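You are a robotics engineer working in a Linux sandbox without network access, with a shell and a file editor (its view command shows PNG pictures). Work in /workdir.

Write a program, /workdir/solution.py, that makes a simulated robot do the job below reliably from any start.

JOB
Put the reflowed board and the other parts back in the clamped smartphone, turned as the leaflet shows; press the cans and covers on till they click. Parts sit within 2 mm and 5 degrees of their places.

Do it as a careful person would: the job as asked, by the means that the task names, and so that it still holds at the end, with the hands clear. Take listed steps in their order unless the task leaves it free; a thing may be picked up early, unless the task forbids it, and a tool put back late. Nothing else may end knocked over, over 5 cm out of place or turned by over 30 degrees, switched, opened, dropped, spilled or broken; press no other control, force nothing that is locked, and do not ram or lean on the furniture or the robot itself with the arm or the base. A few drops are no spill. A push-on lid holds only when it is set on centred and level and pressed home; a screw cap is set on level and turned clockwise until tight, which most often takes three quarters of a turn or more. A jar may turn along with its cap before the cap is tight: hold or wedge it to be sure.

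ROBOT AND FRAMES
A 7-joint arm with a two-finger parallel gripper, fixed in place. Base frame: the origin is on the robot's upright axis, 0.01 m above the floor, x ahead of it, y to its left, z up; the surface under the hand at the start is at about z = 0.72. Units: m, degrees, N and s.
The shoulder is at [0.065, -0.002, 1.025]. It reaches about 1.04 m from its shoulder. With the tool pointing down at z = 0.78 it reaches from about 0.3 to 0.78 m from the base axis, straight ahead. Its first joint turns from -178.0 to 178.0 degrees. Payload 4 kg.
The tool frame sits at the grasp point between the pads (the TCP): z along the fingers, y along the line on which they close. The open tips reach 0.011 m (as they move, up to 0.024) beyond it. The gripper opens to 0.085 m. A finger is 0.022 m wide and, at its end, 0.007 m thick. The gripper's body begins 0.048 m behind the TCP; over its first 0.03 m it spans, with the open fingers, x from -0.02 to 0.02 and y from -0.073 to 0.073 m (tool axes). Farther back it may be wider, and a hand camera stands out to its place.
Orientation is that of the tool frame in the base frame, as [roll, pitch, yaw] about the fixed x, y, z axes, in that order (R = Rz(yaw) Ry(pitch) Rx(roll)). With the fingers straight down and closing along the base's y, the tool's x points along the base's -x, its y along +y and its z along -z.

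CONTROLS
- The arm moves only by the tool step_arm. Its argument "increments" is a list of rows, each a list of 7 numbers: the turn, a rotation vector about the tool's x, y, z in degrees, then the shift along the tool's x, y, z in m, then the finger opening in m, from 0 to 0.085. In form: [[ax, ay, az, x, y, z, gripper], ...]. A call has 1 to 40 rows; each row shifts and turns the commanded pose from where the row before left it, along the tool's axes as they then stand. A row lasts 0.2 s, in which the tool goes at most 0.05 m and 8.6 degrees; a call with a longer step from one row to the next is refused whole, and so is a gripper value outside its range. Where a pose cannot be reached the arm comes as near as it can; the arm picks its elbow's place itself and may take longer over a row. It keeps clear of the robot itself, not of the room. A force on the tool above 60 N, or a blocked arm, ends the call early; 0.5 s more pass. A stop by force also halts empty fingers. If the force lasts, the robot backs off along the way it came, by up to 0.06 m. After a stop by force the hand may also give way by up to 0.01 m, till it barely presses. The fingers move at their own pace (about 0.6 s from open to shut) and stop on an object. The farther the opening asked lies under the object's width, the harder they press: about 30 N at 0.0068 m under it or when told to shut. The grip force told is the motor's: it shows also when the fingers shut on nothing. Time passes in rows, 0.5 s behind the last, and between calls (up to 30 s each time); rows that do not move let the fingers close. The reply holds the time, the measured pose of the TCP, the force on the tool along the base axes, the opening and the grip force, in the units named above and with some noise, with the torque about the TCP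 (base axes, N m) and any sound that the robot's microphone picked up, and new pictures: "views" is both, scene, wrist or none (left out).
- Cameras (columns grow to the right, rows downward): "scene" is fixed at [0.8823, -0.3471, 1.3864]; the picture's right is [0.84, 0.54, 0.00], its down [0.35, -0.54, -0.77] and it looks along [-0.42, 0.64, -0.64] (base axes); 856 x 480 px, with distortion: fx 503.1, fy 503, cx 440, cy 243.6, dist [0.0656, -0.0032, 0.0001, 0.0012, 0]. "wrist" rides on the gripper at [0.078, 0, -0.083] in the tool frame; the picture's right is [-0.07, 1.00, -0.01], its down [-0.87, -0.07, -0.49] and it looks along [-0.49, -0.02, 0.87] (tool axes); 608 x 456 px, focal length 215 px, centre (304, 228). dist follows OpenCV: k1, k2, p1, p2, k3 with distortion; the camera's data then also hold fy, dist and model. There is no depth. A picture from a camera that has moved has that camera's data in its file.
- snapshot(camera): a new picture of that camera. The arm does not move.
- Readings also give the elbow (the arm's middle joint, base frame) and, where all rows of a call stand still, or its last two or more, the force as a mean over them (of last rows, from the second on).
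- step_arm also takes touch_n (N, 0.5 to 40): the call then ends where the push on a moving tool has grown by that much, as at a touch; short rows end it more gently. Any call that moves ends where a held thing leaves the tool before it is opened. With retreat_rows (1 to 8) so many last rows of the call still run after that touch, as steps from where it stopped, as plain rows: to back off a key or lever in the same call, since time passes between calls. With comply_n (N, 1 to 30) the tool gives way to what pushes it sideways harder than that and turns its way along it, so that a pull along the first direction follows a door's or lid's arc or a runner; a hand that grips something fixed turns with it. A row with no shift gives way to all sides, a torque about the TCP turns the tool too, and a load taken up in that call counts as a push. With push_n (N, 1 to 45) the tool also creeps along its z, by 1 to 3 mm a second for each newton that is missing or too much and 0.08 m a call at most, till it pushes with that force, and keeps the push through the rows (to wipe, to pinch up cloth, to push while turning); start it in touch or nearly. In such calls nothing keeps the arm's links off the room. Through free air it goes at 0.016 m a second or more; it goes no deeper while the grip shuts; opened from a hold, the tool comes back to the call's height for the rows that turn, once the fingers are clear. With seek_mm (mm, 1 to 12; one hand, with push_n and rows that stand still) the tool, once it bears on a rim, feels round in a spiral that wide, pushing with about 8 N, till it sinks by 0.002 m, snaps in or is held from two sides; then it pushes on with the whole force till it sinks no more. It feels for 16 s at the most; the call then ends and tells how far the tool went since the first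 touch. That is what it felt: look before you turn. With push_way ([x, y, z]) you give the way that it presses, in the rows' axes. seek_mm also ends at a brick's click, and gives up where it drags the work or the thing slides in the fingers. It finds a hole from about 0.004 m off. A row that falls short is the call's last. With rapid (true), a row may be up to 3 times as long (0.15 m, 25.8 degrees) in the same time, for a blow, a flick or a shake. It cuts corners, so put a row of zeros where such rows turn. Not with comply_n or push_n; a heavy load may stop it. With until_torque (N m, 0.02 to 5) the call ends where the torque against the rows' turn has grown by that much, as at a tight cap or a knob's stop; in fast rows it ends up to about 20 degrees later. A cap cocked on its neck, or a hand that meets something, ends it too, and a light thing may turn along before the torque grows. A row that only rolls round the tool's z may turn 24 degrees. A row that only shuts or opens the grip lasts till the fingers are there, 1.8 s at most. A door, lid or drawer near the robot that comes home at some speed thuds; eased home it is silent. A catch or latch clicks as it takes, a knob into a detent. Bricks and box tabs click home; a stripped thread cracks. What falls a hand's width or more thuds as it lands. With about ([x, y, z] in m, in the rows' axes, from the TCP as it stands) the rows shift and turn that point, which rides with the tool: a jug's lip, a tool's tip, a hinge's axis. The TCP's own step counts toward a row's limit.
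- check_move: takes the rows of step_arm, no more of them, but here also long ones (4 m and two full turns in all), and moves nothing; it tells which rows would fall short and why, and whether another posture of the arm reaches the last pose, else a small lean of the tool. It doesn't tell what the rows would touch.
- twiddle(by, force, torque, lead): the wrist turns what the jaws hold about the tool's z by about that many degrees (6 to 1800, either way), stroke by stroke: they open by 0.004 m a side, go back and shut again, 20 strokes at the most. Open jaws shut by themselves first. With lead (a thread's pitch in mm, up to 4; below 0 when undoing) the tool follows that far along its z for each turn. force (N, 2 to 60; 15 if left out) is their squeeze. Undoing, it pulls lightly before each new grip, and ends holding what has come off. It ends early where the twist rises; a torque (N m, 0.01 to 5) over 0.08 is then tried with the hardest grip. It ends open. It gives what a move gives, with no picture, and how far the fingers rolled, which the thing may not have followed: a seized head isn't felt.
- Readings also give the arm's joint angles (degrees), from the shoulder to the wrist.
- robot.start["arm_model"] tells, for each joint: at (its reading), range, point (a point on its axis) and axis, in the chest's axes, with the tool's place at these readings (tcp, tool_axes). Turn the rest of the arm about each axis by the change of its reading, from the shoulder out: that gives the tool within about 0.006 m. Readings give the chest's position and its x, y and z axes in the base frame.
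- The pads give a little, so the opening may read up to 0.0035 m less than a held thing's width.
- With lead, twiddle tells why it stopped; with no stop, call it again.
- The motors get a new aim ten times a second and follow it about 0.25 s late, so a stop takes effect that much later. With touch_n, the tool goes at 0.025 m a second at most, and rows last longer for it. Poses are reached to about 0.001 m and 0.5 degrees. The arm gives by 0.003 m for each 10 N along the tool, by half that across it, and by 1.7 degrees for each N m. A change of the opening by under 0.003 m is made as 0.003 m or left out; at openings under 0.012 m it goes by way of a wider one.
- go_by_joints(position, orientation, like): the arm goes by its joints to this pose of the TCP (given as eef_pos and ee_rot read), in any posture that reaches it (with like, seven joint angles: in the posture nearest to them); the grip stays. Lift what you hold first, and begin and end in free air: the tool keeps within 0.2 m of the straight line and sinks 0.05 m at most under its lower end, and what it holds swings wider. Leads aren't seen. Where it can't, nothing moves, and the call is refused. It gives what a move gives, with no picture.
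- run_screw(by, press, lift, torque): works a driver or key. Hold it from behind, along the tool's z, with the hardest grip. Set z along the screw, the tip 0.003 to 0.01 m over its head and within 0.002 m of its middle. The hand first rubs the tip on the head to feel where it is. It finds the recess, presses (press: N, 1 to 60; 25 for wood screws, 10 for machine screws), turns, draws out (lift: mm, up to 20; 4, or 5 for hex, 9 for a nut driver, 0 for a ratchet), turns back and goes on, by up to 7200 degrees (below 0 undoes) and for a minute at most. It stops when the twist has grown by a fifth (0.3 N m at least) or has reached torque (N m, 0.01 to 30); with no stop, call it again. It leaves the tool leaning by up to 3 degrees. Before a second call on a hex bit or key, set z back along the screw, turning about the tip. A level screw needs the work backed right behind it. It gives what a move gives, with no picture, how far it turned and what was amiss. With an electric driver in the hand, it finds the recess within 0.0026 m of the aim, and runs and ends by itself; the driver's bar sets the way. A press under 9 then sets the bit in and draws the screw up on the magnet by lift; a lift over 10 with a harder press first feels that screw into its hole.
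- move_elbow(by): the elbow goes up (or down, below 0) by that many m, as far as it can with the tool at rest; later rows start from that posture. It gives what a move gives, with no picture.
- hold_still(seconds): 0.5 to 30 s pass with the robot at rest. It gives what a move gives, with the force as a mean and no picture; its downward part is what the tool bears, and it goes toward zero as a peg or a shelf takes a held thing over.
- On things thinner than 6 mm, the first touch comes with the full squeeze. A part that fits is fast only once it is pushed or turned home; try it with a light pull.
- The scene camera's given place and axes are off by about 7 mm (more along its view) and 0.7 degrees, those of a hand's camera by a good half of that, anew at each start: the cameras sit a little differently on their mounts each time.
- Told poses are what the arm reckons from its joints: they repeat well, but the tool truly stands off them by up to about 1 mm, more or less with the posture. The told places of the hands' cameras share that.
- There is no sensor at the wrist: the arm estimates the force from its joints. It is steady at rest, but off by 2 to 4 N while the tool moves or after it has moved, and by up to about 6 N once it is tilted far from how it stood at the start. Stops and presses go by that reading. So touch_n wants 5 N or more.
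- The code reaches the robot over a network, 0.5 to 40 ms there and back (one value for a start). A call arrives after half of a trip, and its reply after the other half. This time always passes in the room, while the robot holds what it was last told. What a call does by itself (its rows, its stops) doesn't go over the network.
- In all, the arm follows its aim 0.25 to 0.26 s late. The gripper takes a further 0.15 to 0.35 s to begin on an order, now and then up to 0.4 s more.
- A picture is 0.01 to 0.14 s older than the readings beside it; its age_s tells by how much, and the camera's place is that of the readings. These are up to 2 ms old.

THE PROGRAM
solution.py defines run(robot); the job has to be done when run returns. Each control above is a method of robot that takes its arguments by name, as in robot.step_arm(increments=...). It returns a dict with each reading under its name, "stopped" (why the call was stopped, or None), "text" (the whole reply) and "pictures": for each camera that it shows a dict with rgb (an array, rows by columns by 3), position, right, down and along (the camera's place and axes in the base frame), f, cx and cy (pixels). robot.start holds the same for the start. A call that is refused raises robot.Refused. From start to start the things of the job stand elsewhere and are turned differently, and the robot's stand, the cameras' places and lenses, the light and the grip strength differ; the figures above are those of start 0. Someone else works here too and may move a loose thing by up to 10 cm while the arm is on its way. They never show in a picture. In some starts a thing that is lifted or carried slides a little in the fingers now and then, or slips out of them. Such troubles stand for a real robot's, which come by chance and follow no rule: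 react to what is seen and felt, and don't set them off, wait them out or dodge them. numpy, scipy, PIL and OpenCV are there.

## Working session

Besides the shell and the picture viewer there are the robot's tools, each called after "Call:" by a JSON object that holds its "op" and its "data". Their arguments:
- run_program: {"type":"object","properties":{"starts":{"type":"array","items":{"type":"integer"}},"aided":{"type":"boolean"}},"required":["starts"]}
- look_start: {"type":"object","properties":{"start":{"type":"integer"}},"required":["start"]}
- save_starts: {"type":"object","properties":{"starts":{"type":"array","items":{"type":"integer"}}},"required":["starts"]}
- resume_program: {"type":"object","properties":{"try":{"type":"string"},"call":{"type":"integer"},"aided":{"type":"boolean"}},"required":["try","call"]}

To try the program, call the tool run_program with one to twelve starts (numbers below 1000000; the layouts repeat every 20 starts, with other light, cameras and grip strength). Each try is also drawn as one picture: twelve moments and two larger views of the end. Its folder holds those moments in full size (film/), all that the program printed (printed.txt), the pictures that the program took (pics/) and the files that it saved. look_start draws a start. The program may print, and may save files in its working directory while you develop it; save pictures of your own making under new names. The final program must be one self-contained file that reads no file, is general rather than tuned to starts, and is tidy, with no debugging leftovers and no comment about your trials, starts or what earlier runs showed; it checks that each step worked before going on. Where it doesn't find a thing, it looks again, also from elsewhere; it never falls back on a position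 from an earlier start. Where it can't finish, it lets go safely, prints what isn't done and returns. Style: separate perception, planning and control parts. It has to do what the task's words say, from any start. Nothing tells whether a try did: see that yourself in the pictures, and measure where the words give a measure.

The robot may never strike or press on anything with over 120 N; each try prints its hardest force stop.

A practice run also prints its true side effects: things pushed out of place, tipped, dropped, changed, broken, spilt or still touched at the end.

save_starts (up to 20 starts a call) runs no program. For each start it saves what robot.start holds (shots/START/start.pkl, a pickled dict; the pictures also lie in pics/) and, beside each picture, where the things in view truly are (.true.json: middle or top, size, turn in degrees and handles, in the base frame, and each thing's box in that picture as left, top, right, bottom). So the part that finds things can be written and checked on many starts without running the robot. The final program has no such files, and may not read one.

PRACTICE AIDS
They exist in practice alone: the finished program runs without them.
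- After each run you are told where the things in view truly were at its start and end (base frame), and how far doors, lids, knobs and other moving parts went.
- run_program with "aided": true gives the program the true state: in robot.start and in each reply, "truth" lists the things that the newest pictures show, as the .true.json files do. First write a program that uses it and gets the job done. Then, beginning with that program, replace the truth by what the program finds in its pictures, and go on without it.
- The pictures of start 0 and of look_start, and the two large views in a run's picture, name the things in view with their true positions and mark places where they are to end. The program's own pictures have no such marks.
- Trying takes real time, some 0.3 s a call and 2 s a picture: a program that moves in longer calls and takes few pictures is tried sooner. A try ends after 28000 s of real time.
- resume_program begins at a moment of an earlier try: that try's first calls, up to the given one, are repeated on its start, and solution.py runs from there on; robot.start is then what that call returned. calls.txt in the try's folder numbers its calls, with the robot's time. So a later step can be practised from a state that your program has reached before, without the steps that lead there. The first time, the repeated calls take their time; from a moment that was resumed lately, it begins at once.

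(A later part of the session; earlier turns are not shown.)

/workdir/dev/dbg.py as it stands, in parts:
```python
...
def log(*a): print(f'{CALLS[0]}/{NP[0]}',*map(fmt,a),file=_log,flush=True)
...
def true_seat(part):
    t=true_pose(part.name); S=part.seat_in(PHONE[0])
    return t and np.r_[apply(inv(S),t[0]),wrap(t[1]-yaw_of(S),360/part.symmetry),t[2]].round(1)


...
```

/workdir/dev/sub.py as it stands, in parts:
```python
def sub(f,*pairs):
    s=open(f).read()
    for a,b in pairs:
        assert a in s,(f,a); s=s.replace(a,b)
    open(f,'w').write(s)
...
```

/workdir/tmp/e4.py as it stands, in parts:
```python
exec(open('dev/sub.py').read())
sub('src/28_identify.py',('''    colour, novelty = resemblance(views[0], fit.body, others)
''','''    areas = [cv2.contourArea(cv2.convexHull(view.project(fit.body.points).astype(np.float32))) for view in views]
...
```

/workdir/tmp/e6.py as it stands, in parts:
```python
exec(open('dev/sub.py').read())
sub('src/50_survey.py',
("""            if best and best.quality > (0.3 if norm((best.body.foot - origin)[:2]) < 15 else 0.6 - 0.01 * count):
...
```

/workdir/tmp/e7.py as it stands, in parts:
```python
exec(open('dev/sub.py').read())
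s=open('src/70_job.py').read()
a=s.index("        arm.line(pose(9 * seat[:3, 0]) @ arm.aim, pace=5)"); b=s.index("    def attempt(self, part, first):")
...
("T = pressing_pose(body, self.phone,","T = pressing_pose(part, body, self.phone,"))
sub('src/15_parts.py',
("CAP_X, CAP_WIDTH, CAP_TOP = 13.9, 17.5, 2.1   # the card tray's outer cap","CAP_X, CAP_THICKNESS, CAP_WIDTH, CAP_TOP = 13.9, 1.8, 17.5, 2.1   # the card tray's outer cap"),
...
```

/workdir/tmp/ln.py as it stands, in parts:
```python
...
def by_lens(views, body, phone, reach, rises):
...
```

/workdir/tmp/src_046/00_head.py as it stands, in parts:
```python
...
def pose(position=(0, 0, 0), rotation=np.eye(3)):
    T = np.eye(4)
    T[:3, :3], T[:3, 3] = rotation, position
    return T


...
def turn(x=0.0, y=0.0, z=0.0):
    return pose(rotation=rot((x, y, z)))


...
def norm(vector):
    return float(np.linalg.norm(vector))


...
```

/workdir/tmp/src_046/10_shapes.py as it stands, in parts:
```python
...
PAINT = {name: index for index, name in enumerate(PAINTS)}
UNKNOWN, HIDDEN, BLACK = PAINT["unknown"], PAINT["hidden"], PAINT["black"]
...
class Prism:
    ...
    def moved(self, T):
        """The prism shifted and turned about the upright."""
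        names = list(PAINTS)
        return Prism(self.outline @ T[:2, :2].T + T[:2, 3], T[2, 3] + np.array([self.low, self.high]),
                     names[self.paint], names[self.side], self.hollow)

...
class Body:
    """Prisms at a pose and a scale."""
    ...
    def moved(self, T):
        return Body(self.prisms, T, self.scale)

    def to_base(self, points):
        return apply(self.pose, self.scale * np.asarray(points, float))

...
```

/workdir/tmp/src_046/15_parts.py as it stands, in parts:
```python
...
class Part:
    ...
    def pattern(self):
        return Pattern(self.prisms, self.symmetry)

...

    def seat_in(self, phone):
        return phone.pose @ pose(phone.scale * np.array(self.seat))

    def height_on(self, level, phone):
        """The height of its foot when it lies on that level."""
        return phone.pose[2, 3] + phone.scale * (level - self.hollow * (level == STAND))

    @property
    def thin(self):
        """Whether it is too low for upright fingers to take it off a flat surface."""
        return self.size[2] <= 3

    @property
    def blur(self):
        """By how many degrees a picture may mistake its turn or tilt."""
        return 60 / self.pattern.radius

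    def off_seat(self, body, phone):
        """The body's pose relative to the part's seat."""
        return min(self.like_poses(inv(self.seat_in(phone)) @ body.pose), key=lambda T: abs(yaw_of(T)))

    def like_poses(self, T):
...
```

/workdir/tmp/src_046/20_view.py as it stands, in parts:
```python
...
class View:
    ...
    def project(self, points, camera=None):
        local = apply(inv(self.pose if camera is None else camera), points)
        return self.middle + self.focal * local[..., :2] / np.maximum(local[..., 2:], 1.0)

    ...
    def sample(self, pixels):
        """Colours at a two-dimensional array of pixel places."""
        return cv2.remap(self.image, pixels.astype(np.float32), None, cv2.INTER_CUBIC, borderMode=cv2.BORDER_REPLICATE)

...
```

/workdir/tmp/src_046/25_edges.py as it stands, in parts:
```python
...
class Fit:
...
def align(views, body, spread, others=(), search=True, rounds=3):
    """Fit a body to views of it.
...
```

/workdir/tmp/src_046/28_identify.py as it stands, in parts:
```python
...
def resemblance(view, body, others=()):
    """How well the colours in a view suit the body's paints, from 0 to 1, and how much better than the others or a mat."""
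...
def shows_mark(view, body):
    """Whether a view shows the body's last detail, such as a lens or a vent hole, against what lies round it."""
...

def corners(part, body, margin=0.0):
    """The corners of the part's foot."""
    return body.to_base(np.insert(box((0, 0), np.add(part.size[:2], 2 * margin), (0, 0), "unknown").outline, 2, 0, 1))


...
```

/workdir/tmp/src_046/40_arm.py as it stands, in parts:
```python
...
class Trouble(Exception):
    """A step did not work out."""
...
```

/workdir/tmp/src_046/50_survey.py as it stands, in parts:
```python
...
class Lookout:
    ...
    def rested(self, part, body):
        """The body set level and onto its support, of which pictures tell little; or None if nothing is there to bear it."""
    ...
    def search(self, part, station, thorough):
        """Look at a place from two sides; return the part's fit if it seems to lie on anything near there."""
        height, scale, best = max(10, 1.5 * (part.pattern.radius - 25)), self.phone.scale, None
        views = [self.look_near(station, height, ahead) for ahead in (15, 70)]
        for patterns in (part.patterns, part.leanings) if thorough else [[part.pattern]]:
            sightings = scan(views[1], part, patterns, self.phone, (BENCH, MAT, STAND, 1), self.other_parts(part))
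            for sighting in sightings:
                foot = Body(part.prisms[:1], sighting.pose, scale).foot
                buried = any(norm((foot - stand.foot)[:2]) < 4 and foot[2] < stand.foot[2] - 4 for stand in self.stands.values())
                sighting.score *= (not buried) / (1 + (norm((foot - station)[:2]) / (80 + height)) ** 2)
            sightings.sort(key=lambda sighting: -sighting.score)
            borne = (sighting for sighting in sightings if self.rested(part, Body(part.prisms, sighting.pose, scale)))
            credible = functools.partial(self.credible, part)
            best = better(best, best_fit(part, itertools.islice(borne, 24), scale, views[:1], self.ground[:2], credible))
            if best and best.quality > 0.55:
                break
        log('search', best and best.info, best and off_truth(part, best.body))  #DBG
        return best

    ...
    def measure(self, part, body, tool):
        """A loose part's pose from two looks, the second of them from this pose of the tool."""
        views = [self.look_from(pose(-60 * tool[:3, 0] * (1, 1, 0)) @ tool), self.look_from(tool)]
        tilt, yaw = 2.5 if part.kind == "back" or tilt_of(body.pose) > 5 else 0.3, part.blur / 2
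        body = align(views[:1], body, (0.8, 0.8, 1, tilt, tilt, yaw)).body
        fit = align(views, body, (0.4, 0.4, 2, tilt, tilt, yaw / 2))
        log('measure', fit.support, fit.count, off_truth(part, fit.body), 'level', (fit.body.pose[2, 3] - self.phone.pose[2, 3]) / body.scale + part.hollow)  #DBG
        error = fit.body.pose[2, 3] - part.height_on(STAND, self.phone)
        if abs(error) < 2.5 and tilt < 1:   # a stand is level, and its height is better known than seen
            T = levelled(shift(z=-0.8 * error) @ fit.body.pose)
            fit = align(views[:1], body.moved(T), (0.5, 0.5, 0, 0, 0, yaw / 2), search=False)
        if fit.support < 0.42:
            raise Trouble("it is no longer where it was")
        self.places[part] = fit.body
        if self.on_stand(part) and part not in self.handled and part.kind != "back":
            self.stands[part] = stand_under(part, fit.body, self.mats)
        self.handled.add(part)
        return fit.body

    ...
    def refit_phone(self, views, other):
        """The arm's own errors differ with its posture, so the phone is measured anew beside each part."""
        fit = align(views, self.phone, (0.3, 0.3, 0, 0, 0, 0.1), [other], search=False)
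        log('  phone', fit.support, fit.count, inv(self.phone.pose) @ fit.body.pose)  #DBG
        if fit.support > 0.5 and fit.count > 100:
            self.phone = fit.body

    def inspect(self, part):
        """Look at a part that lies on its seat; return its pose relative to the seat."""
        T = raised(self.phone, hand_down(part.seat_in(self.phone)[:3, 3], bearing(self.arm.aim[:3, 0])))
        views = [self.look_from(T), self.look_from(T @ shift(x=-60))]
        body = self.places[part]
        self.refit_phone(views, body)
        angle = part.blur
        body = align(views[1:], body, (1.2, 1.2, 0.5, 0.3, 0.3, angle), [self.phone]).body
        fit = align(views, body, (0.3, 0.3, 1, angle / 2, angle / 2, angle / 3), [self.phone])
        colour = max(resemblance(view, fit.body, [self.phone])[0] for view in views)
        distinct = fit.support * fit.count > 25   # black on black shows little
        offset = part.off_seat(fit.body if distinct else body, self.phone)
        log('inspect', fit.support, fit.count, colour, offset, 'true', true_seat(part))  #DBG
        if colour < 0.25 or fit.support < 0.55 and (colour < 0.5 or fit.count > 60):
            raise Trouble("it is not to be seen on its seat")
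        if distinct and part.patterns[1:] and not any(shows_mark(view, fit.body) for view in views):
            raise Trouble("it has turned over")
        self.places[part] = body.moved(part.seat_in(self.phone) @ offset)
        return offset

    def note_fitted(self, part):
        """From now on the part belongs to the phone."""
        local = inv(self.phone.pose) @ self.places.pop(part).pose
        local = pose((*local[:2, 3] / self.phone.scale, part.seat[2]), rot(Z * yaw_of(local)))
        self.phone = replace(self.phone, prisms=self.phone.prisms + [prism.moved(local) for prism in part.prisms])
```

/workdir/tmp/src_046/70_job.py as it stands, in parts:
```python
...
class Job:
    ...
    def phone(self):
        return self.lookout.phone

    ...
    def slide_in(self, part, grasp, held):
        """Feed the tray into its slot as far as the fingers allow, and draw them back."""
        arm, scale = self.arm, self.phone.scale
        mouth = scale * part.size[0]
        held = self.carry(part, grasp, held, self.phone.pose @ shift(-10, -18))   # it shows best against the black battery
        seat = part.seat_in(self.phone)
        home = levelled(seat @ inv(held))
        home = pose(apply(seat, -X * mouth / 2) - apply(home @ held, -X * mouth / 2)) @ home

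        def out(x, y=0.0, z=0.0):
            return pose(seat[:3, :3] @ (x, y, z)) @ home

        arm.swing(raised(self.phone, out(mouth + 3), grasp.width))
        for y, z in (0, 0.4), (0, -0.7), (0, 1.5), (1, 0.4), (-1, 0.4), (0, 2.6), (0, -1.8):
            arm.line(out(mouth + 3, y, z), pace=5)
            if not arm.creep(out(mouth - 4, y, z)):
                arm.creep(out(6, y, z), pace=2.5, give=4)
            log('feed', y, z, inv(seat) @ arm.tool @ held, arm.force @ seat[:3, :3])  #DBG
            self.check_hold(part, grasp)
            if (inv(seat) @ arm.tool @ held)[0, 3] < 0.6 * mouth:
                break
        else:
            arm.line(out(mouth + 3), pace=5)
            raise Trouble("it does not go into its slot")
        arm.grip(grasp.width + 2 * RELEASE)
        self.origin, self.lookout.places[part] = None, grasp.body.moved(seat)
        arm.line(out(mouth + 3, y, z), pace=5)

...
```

```bash
cd /workdir && sed -n '/^class Fit/,/^def calibrate/p' src/25_edges.py | head -24; for f in runs/0{34,35,41,46}*/log.txt; do awk '/=====/{n=$3} n!="selfie"&&/ inspect /{if ($3*$4<45 || $3<0.6) printf "%s:%.2f/%d/%.2f ",n,$3,$4,$5}' $f; done; echo; cat dev/fault1.py
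```

```text
class Fit:
    body: Body
    support: float          # share of the expected edges that the pictures show
    count: int              # number of expected edge points
    quality: float = 0.0    # how likely it is the thing that was looked for


def align(views, body, spread, others=(), search=True, rounds=3):
    """Fit a body to views of it.

    The spread gives the expected errors of its position and of its turn in its own axes, the upright one last.
    """
    order = np.argsort(np.argsort(abs(body.pose[2, :3]).round(), kind="stable"))
    spread = np.reshape(spread, (2, 3))[:, order].ravel()

    def model(values):
        return body.moved(body.pose @ pose(values[:3] * spread[:3], rot(values[3:] * spread[3:])))

    def observe(values, reach):
        """The edges, and how far each moves across itself with each value."""
        edges = [Edges(view, model(values), others, reach) for view in views]
        nudged = [model(values + step) for step in 1e-3 * np.eye(6)]
        return edges, [1e3 * np.column_stack([((e.view.project(b.to_base(e.points)) - e.pixels) * e.across).sum(1)
                                              for b in nudged]) for e in edges]
port:0.28/134/0.47 audio:1.00/38/0.89 audio:1.00/39/0.94 audio:1.00/39/0.92 port:0.36/90/0.83 audio:0.86/52/0.96 macro:0.40/141/0.35 audio:0.85/53/0.95 audio:0.84/50/0.89 


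# fault injection: let parts fall on their way
_rng = np.random.default_rng(5); _done = set(); _pick = []
def fault(job, part, grasp, target):
    global _rng
    if not _pick:
        _rng = np.random.default_rng(int(abs(job.phone.pose[0, 3] * 100))); _pick.extend(_rng.permutation(17)[:FAULTS])
        log('faults', [PARTS[i].name for i in sorted(_pick)])
    if part in _done or PARTS.index(part) not in _pick: return
    _done.add(part); arm = job.arm
    end = raised(job.phone, target @ grasp.hold, grasp.width); u = max(0, _rng.uniform(-.3, 1))
    J = arm.joints + u * (arm.kinematics.solve(end) - arm.joints); T = arm.kinematics.forward(J)[0]; T[2, 3] = max(end[2, 3], T[2, 3])
    arm.swing(T); w = arm.opening; tilt = _rng.choice([0, 0, 30]) * (part.pattern.radius < 25)
    if tilt: arm.line(shift(z=8) @ T @ turn(y=tilt))
    arm.grip(w + 7); arm.grip(w); arm.line(T); arm.lost_at = arm.tool
    log('FAULT', u, tilt, apply(inv(job.phone.pose), arm.tool[:3, 3]))
FAULTS = 8
def hides(cover, part): return cover.kind == 'back'
```

```bash
cd /workdir && export OMP_NUM_THREADS=1; cat > tmp/e8.py <<'EOF'
exec(open('dev/sub.py').read())
sub('src/15_parts.py',
('''    @property
    def blur(self):''','''    @property
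    def dark(self):
        """Whether it is all black but for a lens, so that its outline does not show on the phone."""
        return list(self.pattern.patches) == [BLACK]

    @property
    def blur(self):'''))
sub('src/28_identify.py',
('''def corners(part, body, margin=0.0):''','''def by_lens(views, body, phone, reach, rises=(0,)):
    """The body moved, by the reach at most, to where all views show a blue dot on black that is not the phone's; or None."""
    side, ring = np.arange(-reach - 3, reach + 3.1, 0.25), cv2.circle(np.zeros((25, 25), np.uint8), (12, 12), 12, 1)
    lens, found = body.to_base(Z * body.prisms[-1].high), []
    known = [phone.to_base((*prism.outline.mean(0), 0)) for prism in phone.prisms if prism.paint in (PAINT["lens"], PAINT["navy"])]
    for rise in rises:
        moves = np.dstack(np.meshgrid(side, side, rise))
        contrast = np.where(np.linalg.norm(moves[..., :2], axis=2) < reach, np.inf, 0)
        for place in known:
            contrast[np.linalg.norm((lens + moves - place)[..., :2], axis=2) < 6] = 0
        for view in views:
            colours = cv2.GaussianBlur(view.sample(view.project(lens + moves)), (0, 0), 2.5)
            grey = colours[..., :2].mean(2)
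            blue = colours[..., 2] - grey
            contrast = np.minimum(contrast, blue - cv2.dilate(np.maximum(abs(blue), grey - 90), ring))
        found.append((contrast.max(), *moves.reshape(-1, 3)[contrast.argmax()]))
    contrast, *move = max(found)
    log('lens', float(contrast), np.array(move))  #DBG
    return body.moved(pose(move) @ body.pose) if contrast > 3 else None


def by_edges(views, part, body, phone):
    """The body of a part that lies nearly level in the phone, fitted to the views; or None if they do not show it face up."""
    body = align(views[1:], body, (1.2, 1.2, 0.5, 0.3, 0.3, part.blur), [phone]).body
    fit = align(views, body, (0.3, 0.3, 1, part.blur / 2, part.blur / 2, part.blur / 3), [phone])
    colour = max(resemblance(view, fit.body, [phone])[0] for view in views)
    face_up = not part.patterns[1:] or any(shows_mark(view, fit.body) for view in views)
    log('edges', fit.support, fit.count, colour, face_up)  #DBG
    return fit.body if colour > 0.25 and fit.support > 0.55 and face_up else None


def corners(part, body, margin=0.0):'''))
s=open('src/50_survey.py').read()
a=s.index("        body = self.places[part]\n        self.refit_phone(views, body)"); b=s.index("    def note_fitted")
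s=s[:a]+'''        body = self.places[part]
        self.refit_phone(views, body)
        body = by_lens(views, body, self.phone, 5) if part.dark else by_edges(views, part, body, self.phone)
        log('inspect', 1, 1, 1, body and part.off_seat(body, self.phone), 'true', true_seat(part))  #DBG
        if body is None:
            raise Trouble("it is not to be seen face up on its seat")
        offset = part.off_seat(body, self.phone)
        self.places[part] = body.moved(part.seat_in(self.phone) @ offset)
        return offset

'''+s[b:]
open('src/50_survey.py','w').write(s)
sub('src/50_survey.py',
('''        for patterns in (part.patterns, part.leanings) if thorough else [[part.pattern]]:
''','''        if part.dark:
            guess = Body(part.prisms, pose((*station[:2], part.height_on(0, self.phone)), self.phone.pose[:3, :3]), scale)
            body = by_lens(views, guess, self.phone, 80, (-2, 0, 2))
            if body and self.rested(part, body):
                best = Fit(body, support=0.0, count=0, quality=0.7)
        for patterns in (part.patterns, part.leanings) if thorough else [[part.pattern]]:
'''),
('''        if fit.support < 0.42:
''','''        if fit.support < 0.42 and not (part.dark and by_lens(views, fit.body, self.phone, 2.5)):
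'''))
sub('src/70_job.py',("pace=2.5, give=4)","pace=2.5, give=7)"))
EOF
python tmp/e8.py && grep -n "corners(" src/*.py | cut -c1-140; cat > dev/fault3.py <<'EOF'


# fault injection: the selfie camera is let go beside its seat, several times
_N = [0]
def misplace(job, part, T):
    if not part.dark or _N[0]: return T
    _N[0] += 1
    k = int(abs(job.phone.pose[0, 3]) * 1000) % 4
    x, y, z, a = ((-9, -3, 3, 10), (12, 0, 1, 25), (8, -80, 0, 35), (2, -1.5, 0, 12))[k]
    log('MISPLACE', x, y, a)
    return pose(job.phone.pose[:3, :3] @ (x, y, z)) @ T @ turn(z=a)
_install = Job.install
def install(self, part):
    return _install(self, part) if any(k in part.name for k in ('main', 'shield', 'selfie')) else None
Job.install = install
EOF
./exp.sh dev/fault3.py
```

```text
src/28_identify.py:76:def corners(part, body, margin=0.0):
src/70_job.py:79:        self.rise(TRAVEL_HEIGHT + np.ptp(corners(part, grasp.body)[:, 2]))
```

Call:
{"op": "run_program", "data": {"starts": [126,121,62,79], "aided": true}}

```text
start 126: the program ran to its end; ended at 385 s after 314 calls; force stops 0; side effects: none; picture: runs/047_start126/film.png
truly, at the start (base frame, m): reflowed main board middle [0.454, 0.564, 0.75], turned -35.0 degrees; main camera middle [0.448, 0.505, 0.751], turned -56.0 degrees; wide camera middle [0.403, 0.526, 0.751], turned -180.0 degrees; macro camera middle [0.357, 0.55, 0.751], turned -34.0 degrees; selfie camera middle [0.333, 0.502, 0.75], turned 165.0 degrees; earpiece middle [0.291, 0.524, 0.75], turned -10.0 degrees; audio jack middle [0.377, 0.48, 0.75], turned 60.0 degrees; loudspeaker middle [0.42, 0.461, 0.75], turned -9.0 degrees; port board middle [0.39, 0.404, 0.75], turned 1.0 degrees; phone battery middle [0.668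, 0.276, 0.751], turned 155.0 degrees; card tray middle [0.532, 0.159, 0.749], turned -45.0 degrees; large shield can middle [0.405, 0.592, 0.748], turned 155.0 degrees; small shield can middle [0.35, 0.62, 0.748], turned 52.0 degrees; board cover middle [0.601, 0.209, 0.748], turned -61.0 degrees; lower cover middle [0.307, 0.442, 0.748], turned 154.0 degrees; back cover middle [0.684, 0.136, 0.747], turned 146.0 degrees
truly, at the end (base frame, m): reflowed main board middle [0.576, 0.361, 0.764], turned -46.0 degrees; main camera middle [0.57, 0.397, 0.765], turned -136.0 degrees; wide camera middle [0.403, 0.526, 0.751], turned -180.0 degrees; macro camera middle [0.357, 0.55, 0.751], turned -34.0 degrees; selfie camera middle [0.588, 0.384, 0.764], turned 134.0 degrees; earpiece middle [0.292, 0.524, 0.75], turned -10.0 degrees; coin motor middle [0.313, 0.572, 0.75], turned 162.0 degrees; audio jack middle [0.377, 0.48, 0.75], turned 60.0 degrees; loudspeaker middle [0.42, 0.461, 0.75], turned -9.0 degrees; port board middle [0.39, 0.404, 0.75], turned 1.0 degrees; phone battery middle [0.668, 0.276, 0.751], turned 155.0 degrees; card tray middle [0.532, 0.159, 0.749], turned -45.0 degrees; large shield can middle [0.581, 0.357, 0.765], turned 134.0 degrees; small shield can middle [0.572, 0.375, 0.765], turned -45.0 degrees; board cover middle [0.601, 0.209, 0.748], turned -61.0 degrees; lower cover middle [0.307, 0.442, 0.748], turned 154.0 degrees

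start 121: the program ran to its end; ended at 4366 s after 2931 calls; force stops 0; side effects: none; picture: runs/047_start121/film.png
truly, at the start (base frame, m): reflowed main board middle [0.648, 0.274, 0.753], turned 61.0 degrees; main camera middle [0.587, 0.263, 0.754], turned -89.0 degrees; wide camera middle [0.589, 0.315, 0.754], turned -99.0 degrees; loudspeaker middle [0.535, 0.267, 0.753], turned -78.0 degrees; port board middle [0.475, 0.277, 0.753], turned -76.0 degrees; phone battery middle [0.675, -0.024, 0.753], turned -98.0 degrees; card tray middle [0.504, -0.032, 0.752], turned -82.0 degrees; large shield can middle [0.648, 0.334, 0.751], turned 93.0 degrees; small shield can middle [0.65, 0.395, 0.751], turned 176.0 degrees; board cover middle [0.575, -0.029, 0.75], turned 89.0 degrees; lower cover middle [0.473, 0.354, 0.75], turned 88.0 degrees; back cover middle [0.509, -0.294, 0.742], turned 70.0 degrees
truly, at the end (base frame, m): reflowed main board middle [0.644, 0.083, 0.766], turned -92.0 degrees; main camera middle [0.665, 0.113, 0.768], turned -92.0 degrees; wide camera middle [0.589, 0.315, 0.754], turned -99.0 degrees; selfie camera middle [0.668, 0.092, 0.768], turned -85.0 degrees; earpiece middle [0.535, 0.311, 0.753], turned 88.0 degrees; loudspeaker middle [0.535, 0.267, 0.753], turned -78.0 degrees; port board middle [0.474, 0.277, 0.753], turned -76.0 degrees; phone battery middle [0.679, -0.024, 0.753], turned -99.0 degrees; card tray middle [0.507, -0.03, 0.752], turned -83.0 degrees; large shield can middle [0.645, 0.077, 0.768], turned 87.0 degrees; small shield can middle [0.651, 0.096, 0.768], turned 88.0 degrees; board cover middle [0.579, -0.028, 0.75], turned 89.0 degrees; lower cover middle [0.473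, 0.354, 0.75], turned 88.0 degrees; back cover middle [0.509, -0.294, 0.742], turned 70.0 degrees; blue parts board middle [0.607, -0.082, 0.745], turned -84.0 degrees; leaflet middle [0.88, 0.056, 0.88], turned -91.0 degrees
Not done: the selfie camera is not fitted, because the fingers did not get hold of it.
Not done: the back cover is not fitted, because the selfie camera is missing under it.

start 62: the program crashed; ended at 391 s after 303 calls; force stops 0; side effects: none; picture: runs/047_start62/film.png
truly, at the start (base frame, m): reflowed main board middle [0.468, 0.378, 0.752], turned -25.0 degrees; main camera middle [0.437, 0.313, 0.753], turned 131.0 degrees; wide camera middle [0.401, 0.349, 0.753], turned -32.0 degrees; macro camera middle [0.364, 0.383, 0.753], turned -63.0 degrees; selfie camera middle [0.322, 0.417, 0.752], turned 108.0 degrees; earpiece middle [0.286, 0.371, 0.752], turned -31.0 degrees; coin motor middle [0.325, 0.338, 0.752], turned -39.0 degrees; audio jack middle [0.365, 0.305, 0.752], turned 47.0 degrees; loudspeaker middle [0.41, 0.269, 0.752], turned -60.0 degrees; port board middle [0.355, 0.222, 0.752], turned 137.0 degrees; phone battery middle [0.741, 0.09, 0.752], turned 118.0 degrees; card tray middle [0.58, -0.003, 0.751], turned -73.0 degrees; large shield can middle [0.421, 0.413, 0.75], turned -33.0 degrees; small shield can middle [0.371, 0.454, 0.75], turned 54.0 degrees; board cover middle [0.656, 0.043, 0.749], turned 117.0 degrees; lower cover middle [0.287, 0.283, 0.749], turned 142.0 degrees
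truly, at the end (base frame, m): reflowed main board middle [0.6, 0.214, 0.766], turned -51.0 degrees; main camera middle [0.597, 0.252, 0.768], turned 40.0 degrees; wide camera middle [0.401, 0.349, 0.753], turned -32.0 degrees; selfie camera middle [0.623, 0.227, 0.769], turned 25.0 degrees; loudspeaker middle [0.41, 0.269, 0.752], turned -60.0 degrees; port board middle [0.355, 0.222, 0.752], turned 137.0 degrees; phone battery middle [0.741, 0.09, 0.752], turned 118.0 degrees; card tray middle [0.58, -0.003, 0.751], turned -73.0 degrees; large shield can middle [0.605, 0.21, 0.768], turned -51.0 degrees; small shield can middle [0.597, 0.229, 0.768], turned -51.0 degrees; board cover middle [0.656, 0.043, 0.749], turned 117.0 degrees; lower cover middle [0.287, 0.283, 0.749], turned 142.0 degrees; back cover middle [0.617, -0.122, 0.745], turned 10.0 degrees; blue parts board middle [0.7, 0.003, 0.743], turned -58.0 degrees; blue parts board middle [0.359, 0.338, 0.743], turned -39.0 degrees; leaflet middle [0.696, 0.472, 0.861], turned -52.0 degrees
Traceback (most recent call last):
  File "solution.py", line 2105, in run
    Job(robot).run()
    ~~~~~~~~~~~~~~^^
  File "solution.py", line 2093, in run
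    undone[part] = f"the {missing[0]} is missing under it" if missing else self.install(part)
                                                                           ~~~~~~~~~~~~^^^^^^
  File "solution.py", line 2119, in install
    return _install(self, part) if any(k in part.name for k in ('main', 'shield', 'selfie')) else None
           ~~~~~~~~^^^^^^^^^^^^
  File "solution.py", line 2076, in install
    if self.attempt(part, count == 0):
       ~~~~~~~~~~~~^^^^^^^^^^^^^^^^^^
  File "solution.py", line 2037, in attempt
    body = lookout.find(part, first)
  File "solution.py", line 1411, in find
    fit = self.search(part, station, norm(station - origin) < 150)
  File "solution.py", line 1398, in search
    log('search', best and best.info, best and off_truth(part, best.body))  #DBG
                           ^^^^^^^^^
AttributeError: 'Fit' object has no attribute 'info'

start 79: the program ran to its end; ended at 405 s after 340 calls; force stops 0; side effects: none; picture: runs/047_start79/film.png
truly, at the start (base frame, m): reflowed main board middle [0.382, 0.548, 0.754], turned -43.0 degrees; main camera middle [0.313, 0.518, 0.756], turned 0.0 degrees; wide camera middle [0.357, 0.489, 0.756], turned -51.0 degrees; macro camera middle [0.271, 0.553, 0.755], turned 136.0 degrees; earpiece middle [0.195, 0.536, 0.755], turned 118.0 degrees; coin motor middle [0.235, 0.505, 0.755], turned -36.0 degrees; audio jack middle [0.278, 0.474, 0.755], turned 50.0 degrees; loudspeaker middle [0.324, 0.438, 0.755], turned -43.0 degrees; port board middle [0.272, 0.387, 0.755], turned 138.0 degrees; phone battery middle [0.651, 0.355, 0.755], turned 141.0 degrees; card tray middle [0.496, 0.247, 0.754], turned 103.0 degrees; large shield can middle [0.329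, 0.588, 0.752], turned 150.0 degrees; small shield can middle [0.275, 0.627, 0.752], turned -122.0 degrees; board cover middle [0.572, 0.288, 0.752], turned 129.0 degrees; lower cover middle [0.196, 0.447, 0.752], turned -25.0 degrees; back cover middle [0.671, 0.212, 0.751], turned 119.0 degrees
truly, at the end (base frame, m): reflowed main board middle [0.503, 0.419, 0.769], turned -40.0 degrees; main camera middle [0.492, 0.458, 0.771], turned -40.0 degrees; wide camera middle [0.358, 0.488, 0.756], turned -52.0 degrees; macro camera middle [0.272, 0.552, 0.755], turned 136.0 degrees; selfie camera middle [0.513, 0.445, 0.77], turned -40.0 degrees; earpiece middle [0.196, 0.536, 0.755], turned 117.0 degrees; coin motor middle [0.236, 0.504, 0.755], turned -36.0 degrees; audio jack middle [0.279, 0.473, 0.755], turned 50.0 degrees; loudspeaker middle [0.324, 0.437, 0.755], turned -44.0 degrees; port board middle [0.272, 0.387, 0.755], turned 138.0 degrees; phone battery middle [0.651, 0.355, 0.755], turned 141.0 degrees; card tray middle [0.496, 0.247, 0.754], turned 103.0 degrees; large shield can middle [0.509, 0.416, 0.771], turned 141.0 degrees; small shield can middle [0.498, 0.434, 0.771], turned 140.0 degrees; board cover middle [0.572, 0.288, 0.752], turned 129.0 degrees; lower cover middle [0.196, 0.447, 0.752], turned -25.0 degrees
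```

```bash
cd /workdir && cat final.sh exp.sh && grep -n "info" src/*.py | head -20 && wc -l src/*.py
```

```text
#!/bin/bash
cd /workdir; cat src/*.py | grep -v '#DBG$' | sed -e :a -e '/^\n*$/{$d;N;ba' -e '}' > solution.py; python -m py_compile solution.py
#!/bin/bash
cd /workdir; cat src/0*.py dev/dbg.py src/[1-9]*.py "$@" > solution.py; python -m py_compile solution.py
src/28_identify.py:103:    fit.info = np.array((score, fit.support, fit.count, colour, novelty, fit.quality))  #DBG
src/28_identify.py:167:            fit.body.info = fit.info  #DBG
src/50_survey.py:185:        log('recognise', part.name, fit and fit.info, fit and off_truth(part, fit.body))  #DBG
src/50_survey.py:225:        log('search', best and best.info, best and off_truth(part, best.body))  #DBG
    99 src/00_head.py
   124 src/10_shapes.py
   188 src/15_parts.py
    66 src/20_view.py
   121 src/22_search.py
   124 src/25_edges.py
   171 src/28_identify.py
   239 src/40_arm.py
   307 src/50_survey.py
   258 src/60_grasp.py
   367 src/70_job.py
  2064 total
```

```bash
cd /workdir && cat src/28_identify.py
```

```text
# =============================================================================================
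# Perception: telling the parts apart
# =============================================================================================

def resemblance(view, body, others=()):
    """How well the colours in a view suit the body's paints, from 0 to 1, and how much better than the others or a mat."""
    outline = view.project(body.points)
    step = (np.ptp(outline, axis=0).max() + 6) / 60
    pixels = outline.min(0) - 3 + step * np.dstack(np.meshgrid(range(60), range(60)))
    seen = view.sample(pixels)

    def compare(bodies):
        _, paints, owner = (a.reshape(60, 60) for a in cast(bodies, view.eye, view.rays(pixels.reshape(-1, 2))))
        expected = np.where(paints[..., None] <= HIDDEN, seen, COLOURS[paints])
        return paints * view.shows(pixels), owner, likeness(tones(seen), cv2.GaussianBlur(expected, (0, 0), 1.3 / step))

    paints, owner, match = compare([body, *others, *view.blockers])
    behind, _, match_behind = compare([*others, *view.blockers])
    mat = COLOURS[PAINT["teal"]] * seen.mean(2, keepdims=True) / COLOURS[PAINT["teal"]].mean()
    rival = np.maximum(match_behind * (behind > HIDDEN), likeness(tones(seen), mat) ** 2 * (paints != BLACK))
    rows = [(0.01, 0.0, 0.0)]
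    for paint in set(paints[owner == 0]) - {UNKNOWN, PAINT["lens"]}:
        inner = cv2.erode(((paints == paint) & (owner == 0)).astype(np.uint8), np.ones((3, 3))) > 0
        if inner.any():
            rows.append((inner.sum() ** 0.5, match[inner].mean(), rival[inner].mean()))
    weights, scores, rivals = np.array(rows).T
    return np.exp(np.average(np.log(scores + 0.01), weights=weights)), np.average(scores - rivals, weights=weights)


def shows_mark(view, body):
    """Whether a view shows the body's last detail, such as a lens or a vent hole, against what lies round it."""
    mark = body.prisms[-1]
    middle = np.append(mark.outline.mean(0), mark.high)
    spokes = np.insert((mark.outline + np.roll(mark.outline, 1, 0)) / 2, 2, mark.high, 1) - middle
    pixels = view.project(body.to_base([middle + 0.3 * spokes, middle + spokes + unit(spokes)]))
    paints = body.cast(view.eye, view.rays(pixels[1]))[1]
    around = (paints != UNKNOWN) & (paints != mark.paint)
    if not around.any():
        return False
    inside, outside = view.sample(pixels)
    expected = norm(COLOURS[mark.paint] - COLOURS[paints[around]].mean(0)) * min(1, np.ptp(spokes) / 4)
    return norm(inside.mean(0) - outside[around].mean(0)) > 0.42 * expected


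def by_lens(views, body, phone, reach, rises=(0,)):
    """The body moved, by the reach at most, to where all views show a blue dot on black that is not the phone's; or None."""
    side, ring = np.arange(-reach - 3, reach + 3.1, 0.25), cv2.circle(np.zeros((25, 25), np.uint8), (12, 12), 12, 1)
    lens, found = body.to_base(Z * body.prisms[-1].high), []
    known = [phone.to_base((*prism.outline.mean(0), 0)) for prism in phone.prisms if prism.paint in (PAINT["lens"], PAINT["navy"])]
    for rise in rises:
        moves = np.dstack(np.meshgrid(side, side, rise))
        contrast = np.where(np.linalg.norm(moves[..., :2], axis=2) < reach, np.inf, 0)
        for place in known:
            contrast[np.linalg.norm((lens + moves - place)[..., :2], axis=2) < 6] = 0
        for view in views:
            colours = cv2.GaussianBlur(view.sample(view.project(lens + moves)), (0, 0), 2.5)
            grey = colours[..., :2].mean(2)
            blue = colours[..., 2] - grey
            contrast = np.minimum(contrast, blue - cv2.dilate(np.maximum(abs(blue), grey - 90), ring))
        found.append((contrast.max(), *moves.reshape(-1, 3)[contrast.argmax()]))
    contrast, *move = max(found)
    log('lens', float(contrast), np.array(move))  #DBG
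    return body.moved(pose(move) @ body.pose) if contrast > 3 else None


def by_edges(views, part, body, phone):
    """The body of a part that lies nearly level in the phone, fitted to the views; or None if they do not show it face up."""
    body = align(views[1:], body, (1.2, 1.2, 0.5, 0.3, 0.3, part.blur), [phone]).body
    fit = align(views, body, (0.3, 0.3, 1, part.blur / 2, part.blur / 2, part.blur / 3), [phone])
    colour = max(resemblance(view, fit.body, [phone])[0] for view in views)
    face_up = not part.patterns[1:] or any(shows_mark(view, fit.body) for view in views)
    log('edges', fit.support, fit.count, colour, face_up)  #DBG
    return fit.body if colour > 0.25 and fit.support > 0.55 and face_up else None


def corners(part, body, margin=0.0):
    """The corners of the part's foot."""
    return body.to_base(np.insert(box((0, 0), np.add(part.size[:2], 2 * margin), (0, 0), "unknown").outline, 2, 0, 1))


def right_way_round(view, tray):
    """The tray turned so that its cap, a thin blue line in a picture, is at the bluer end."""
    cap = np.dstack(np.meshgrid((CAP_X, CAP_X + 0.5), np.linspace(-8, 8, 12), CAP_TOP - 0.5))
    return max((tray, tray.moved(tray.pose @ turn(z=180))),
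               key=lambda body: view.sample(view.project(body.to_base(cap))).mean((0, 1)) @ (0.5, -1.5, 1))


def judge(part, body, score, views, others):
    """Fit a part to the views, and rate how well its edges and colours suit them."""
    spread = np.array((0.8, 0.8, 0.7, 1, 1, 1 + 45 / part.pattern.radius)) * ((1, 1, 2, 4, 4, 1) if views[1:] else 1)
    fit = align(views, body, (2, 2, 3, 3, 3, 2) if part.kind == "back" else spread, others)
    for _ in range(2 * len(views[1:])):   # a large part that leans may lie far from where it was sighted
        if 0.2 < fit.support < 0.8 and part.pattern.radius > 12 and lean_of(fit.body.pose) > 8:
            fit = max(fit, align(views, fit.body, spread, others), key=lambda fit: fit.support)
    if part.kind == "tray" and fit.body.upright:
        fit.body = right_way_round(views[0], fit.body)
    areas = [cv2.contourArea(cv2.convexHull(view.project(fit.body.points).astype(np.float32))) for view in views]
    colour, novelty = resemblance(views[-1] if areas[-1] > 1.3 * areas[0] else views[0], fit.body, others)
    if fit.support > 0.45 and colour > 0.25 and novelty > 0.15:
        fit.quality = fit.support * fit.count / (fit.count + 10) * (colour * score) ** 0.3
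    if views[1:] and fit.body.upright:
        fit.quality *= 1.2 if not part.patterns[1:] or all(shows_mark(view, fit.body) for view in views) else 0.7
    fit.info = np.array((score, fit.support, fit.count, colour, novelty, fit.quality))  #DBG
    return fit


def better(*fits):
    return max(filter(None, fits), key=lambda fit: fit.quality, default=None)


def best_fit(part, sightings, scale, more_views=(), others=(), credible=bool):
    """The best fit to any of the sightings, or None if none is plausible."""
    fits = []
    for sighting in sorted((s for s in sightings if s.score > 0.1), key=lambda s: -s.score)[:10 + 14 * len(more_views)]:
        views = [sighting.view, *more_views]
        fits.append(judge(part, Body(part.prisms, sighting.pose, scale), sighting.score, views, others))
        flipped = Body(part.prisms, fits[-1].body.pose @ shift(z=scale * part.size[2]) @ turn(x=180), scale)
        if flipped.upright and shows_mark(sighting.view, flipped):   # some parts look much the same from below
            fits[-1].quality *= 0.8
            fits.append(judge(part, flipped, sighting.score, views, others))
    TRIED.extend((fit.quality, fit) for fit in fits)  #DBG
    for fit in sorted(fits, key=lambda fit: -fit.quality):
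        if fit.quality < 0.25 or credible(fit):
            break
        fit.quality *= 0.6
    return better(*(fit for fit in fits if fit.quality > 0.25))


def scan(view, part, patterns, phone, levels, taken):
    """Sightings of a part under the camera, on any of the levels and clear of the taken bodies."""
    sightings = []
    for pattern, level in itertools.product(patterns, levels):
        centre = np.append(apply(view.pose, 70 * Z)[:2], part.height_on(level, phone))
        hidden = [replace(phone, prisms=[prism]) for prism in phone.prisms[:level < 0]]
        sightings += sight(view, pattern, centre, 0.7 * (view.eye[2] - centre[2]), [phone.scale], 4, [*taken, *hidden])
    places = [apply(inv(phone.pose), sighting.pose[:3, 3])[:2] for sighting in sightings]
    return [sighting for sighting, place in zip(sightings, places) if np.all(place == np.clip(place, *BENCH_TOP))]


def find_mats(views, phone, step=2.0):
    """The bodies of the teal mats."""
    grid = np.dstack(np.meshgrid(*(np.arange(*ends, step) for ends in zip(*BENCH_TOP)), MAT))
    votes = np.zeros(grid.shape[:2])
    for view in views:
        pixels = view.project(phone.to_base(grid)).astype(np.float32)
        colours, steepness = view.sample(pixels), unit(view.eye - phone.to_base(grid))[..., 2]
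        teal = colours[..., 0] + 5 < 0.62 * colours[..., 1:].min(2)
        votes += (teal - 0.6) * cv2.remap(view.clear, pixels / 4, None, cv2.INTER_NEAREST) * steepness ** 4
    patches = cv2.findContours(cv2.medianBlur((votes > 0).astype(np.uint8), 5), cv2.RETR_EXTERNAL, cv2.CHAIN_APPROX_SIMPLE)[0]
    rectangles = [cv2.minAreaRect(patch) for patch in patches if cv2.contourArea(patch) * step ** 2 > 5000]
    return [Body([box((0, 0), step * np.add(size, 0.5), (BENCH, MAT), "unknown")],
                 phone.pose @ shift(*phone.scale * (BENCH_TOP[0] + step * np.array(middle))) @ turn(z=angle), phone.scale)
            for middle, size, angle in rectangles]


def identify(views, phone):
    """The bodies of the parts that the views show on their stands.

    Larger parts come first, so that their details are not taken for smaller ones.
    """
    found, taken = {}, [replace(phone, prisms=fixture())]
    for part in sorted(PARTS, key=lambda part: -part.size[0] * part.size[1]):
        level = (MAT + BENCH) / 2 if part.kind == "back" else STAND
        fit = best_fit(part, [s for view in views for s in scan(view, part, [part.pattern], phone, [level], taken)], phone.scale)
        if fit:
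            found[part] = fit.body
            fit.body.info = fit.info  #DBG
            taken.append(fit.body)
    return found
```

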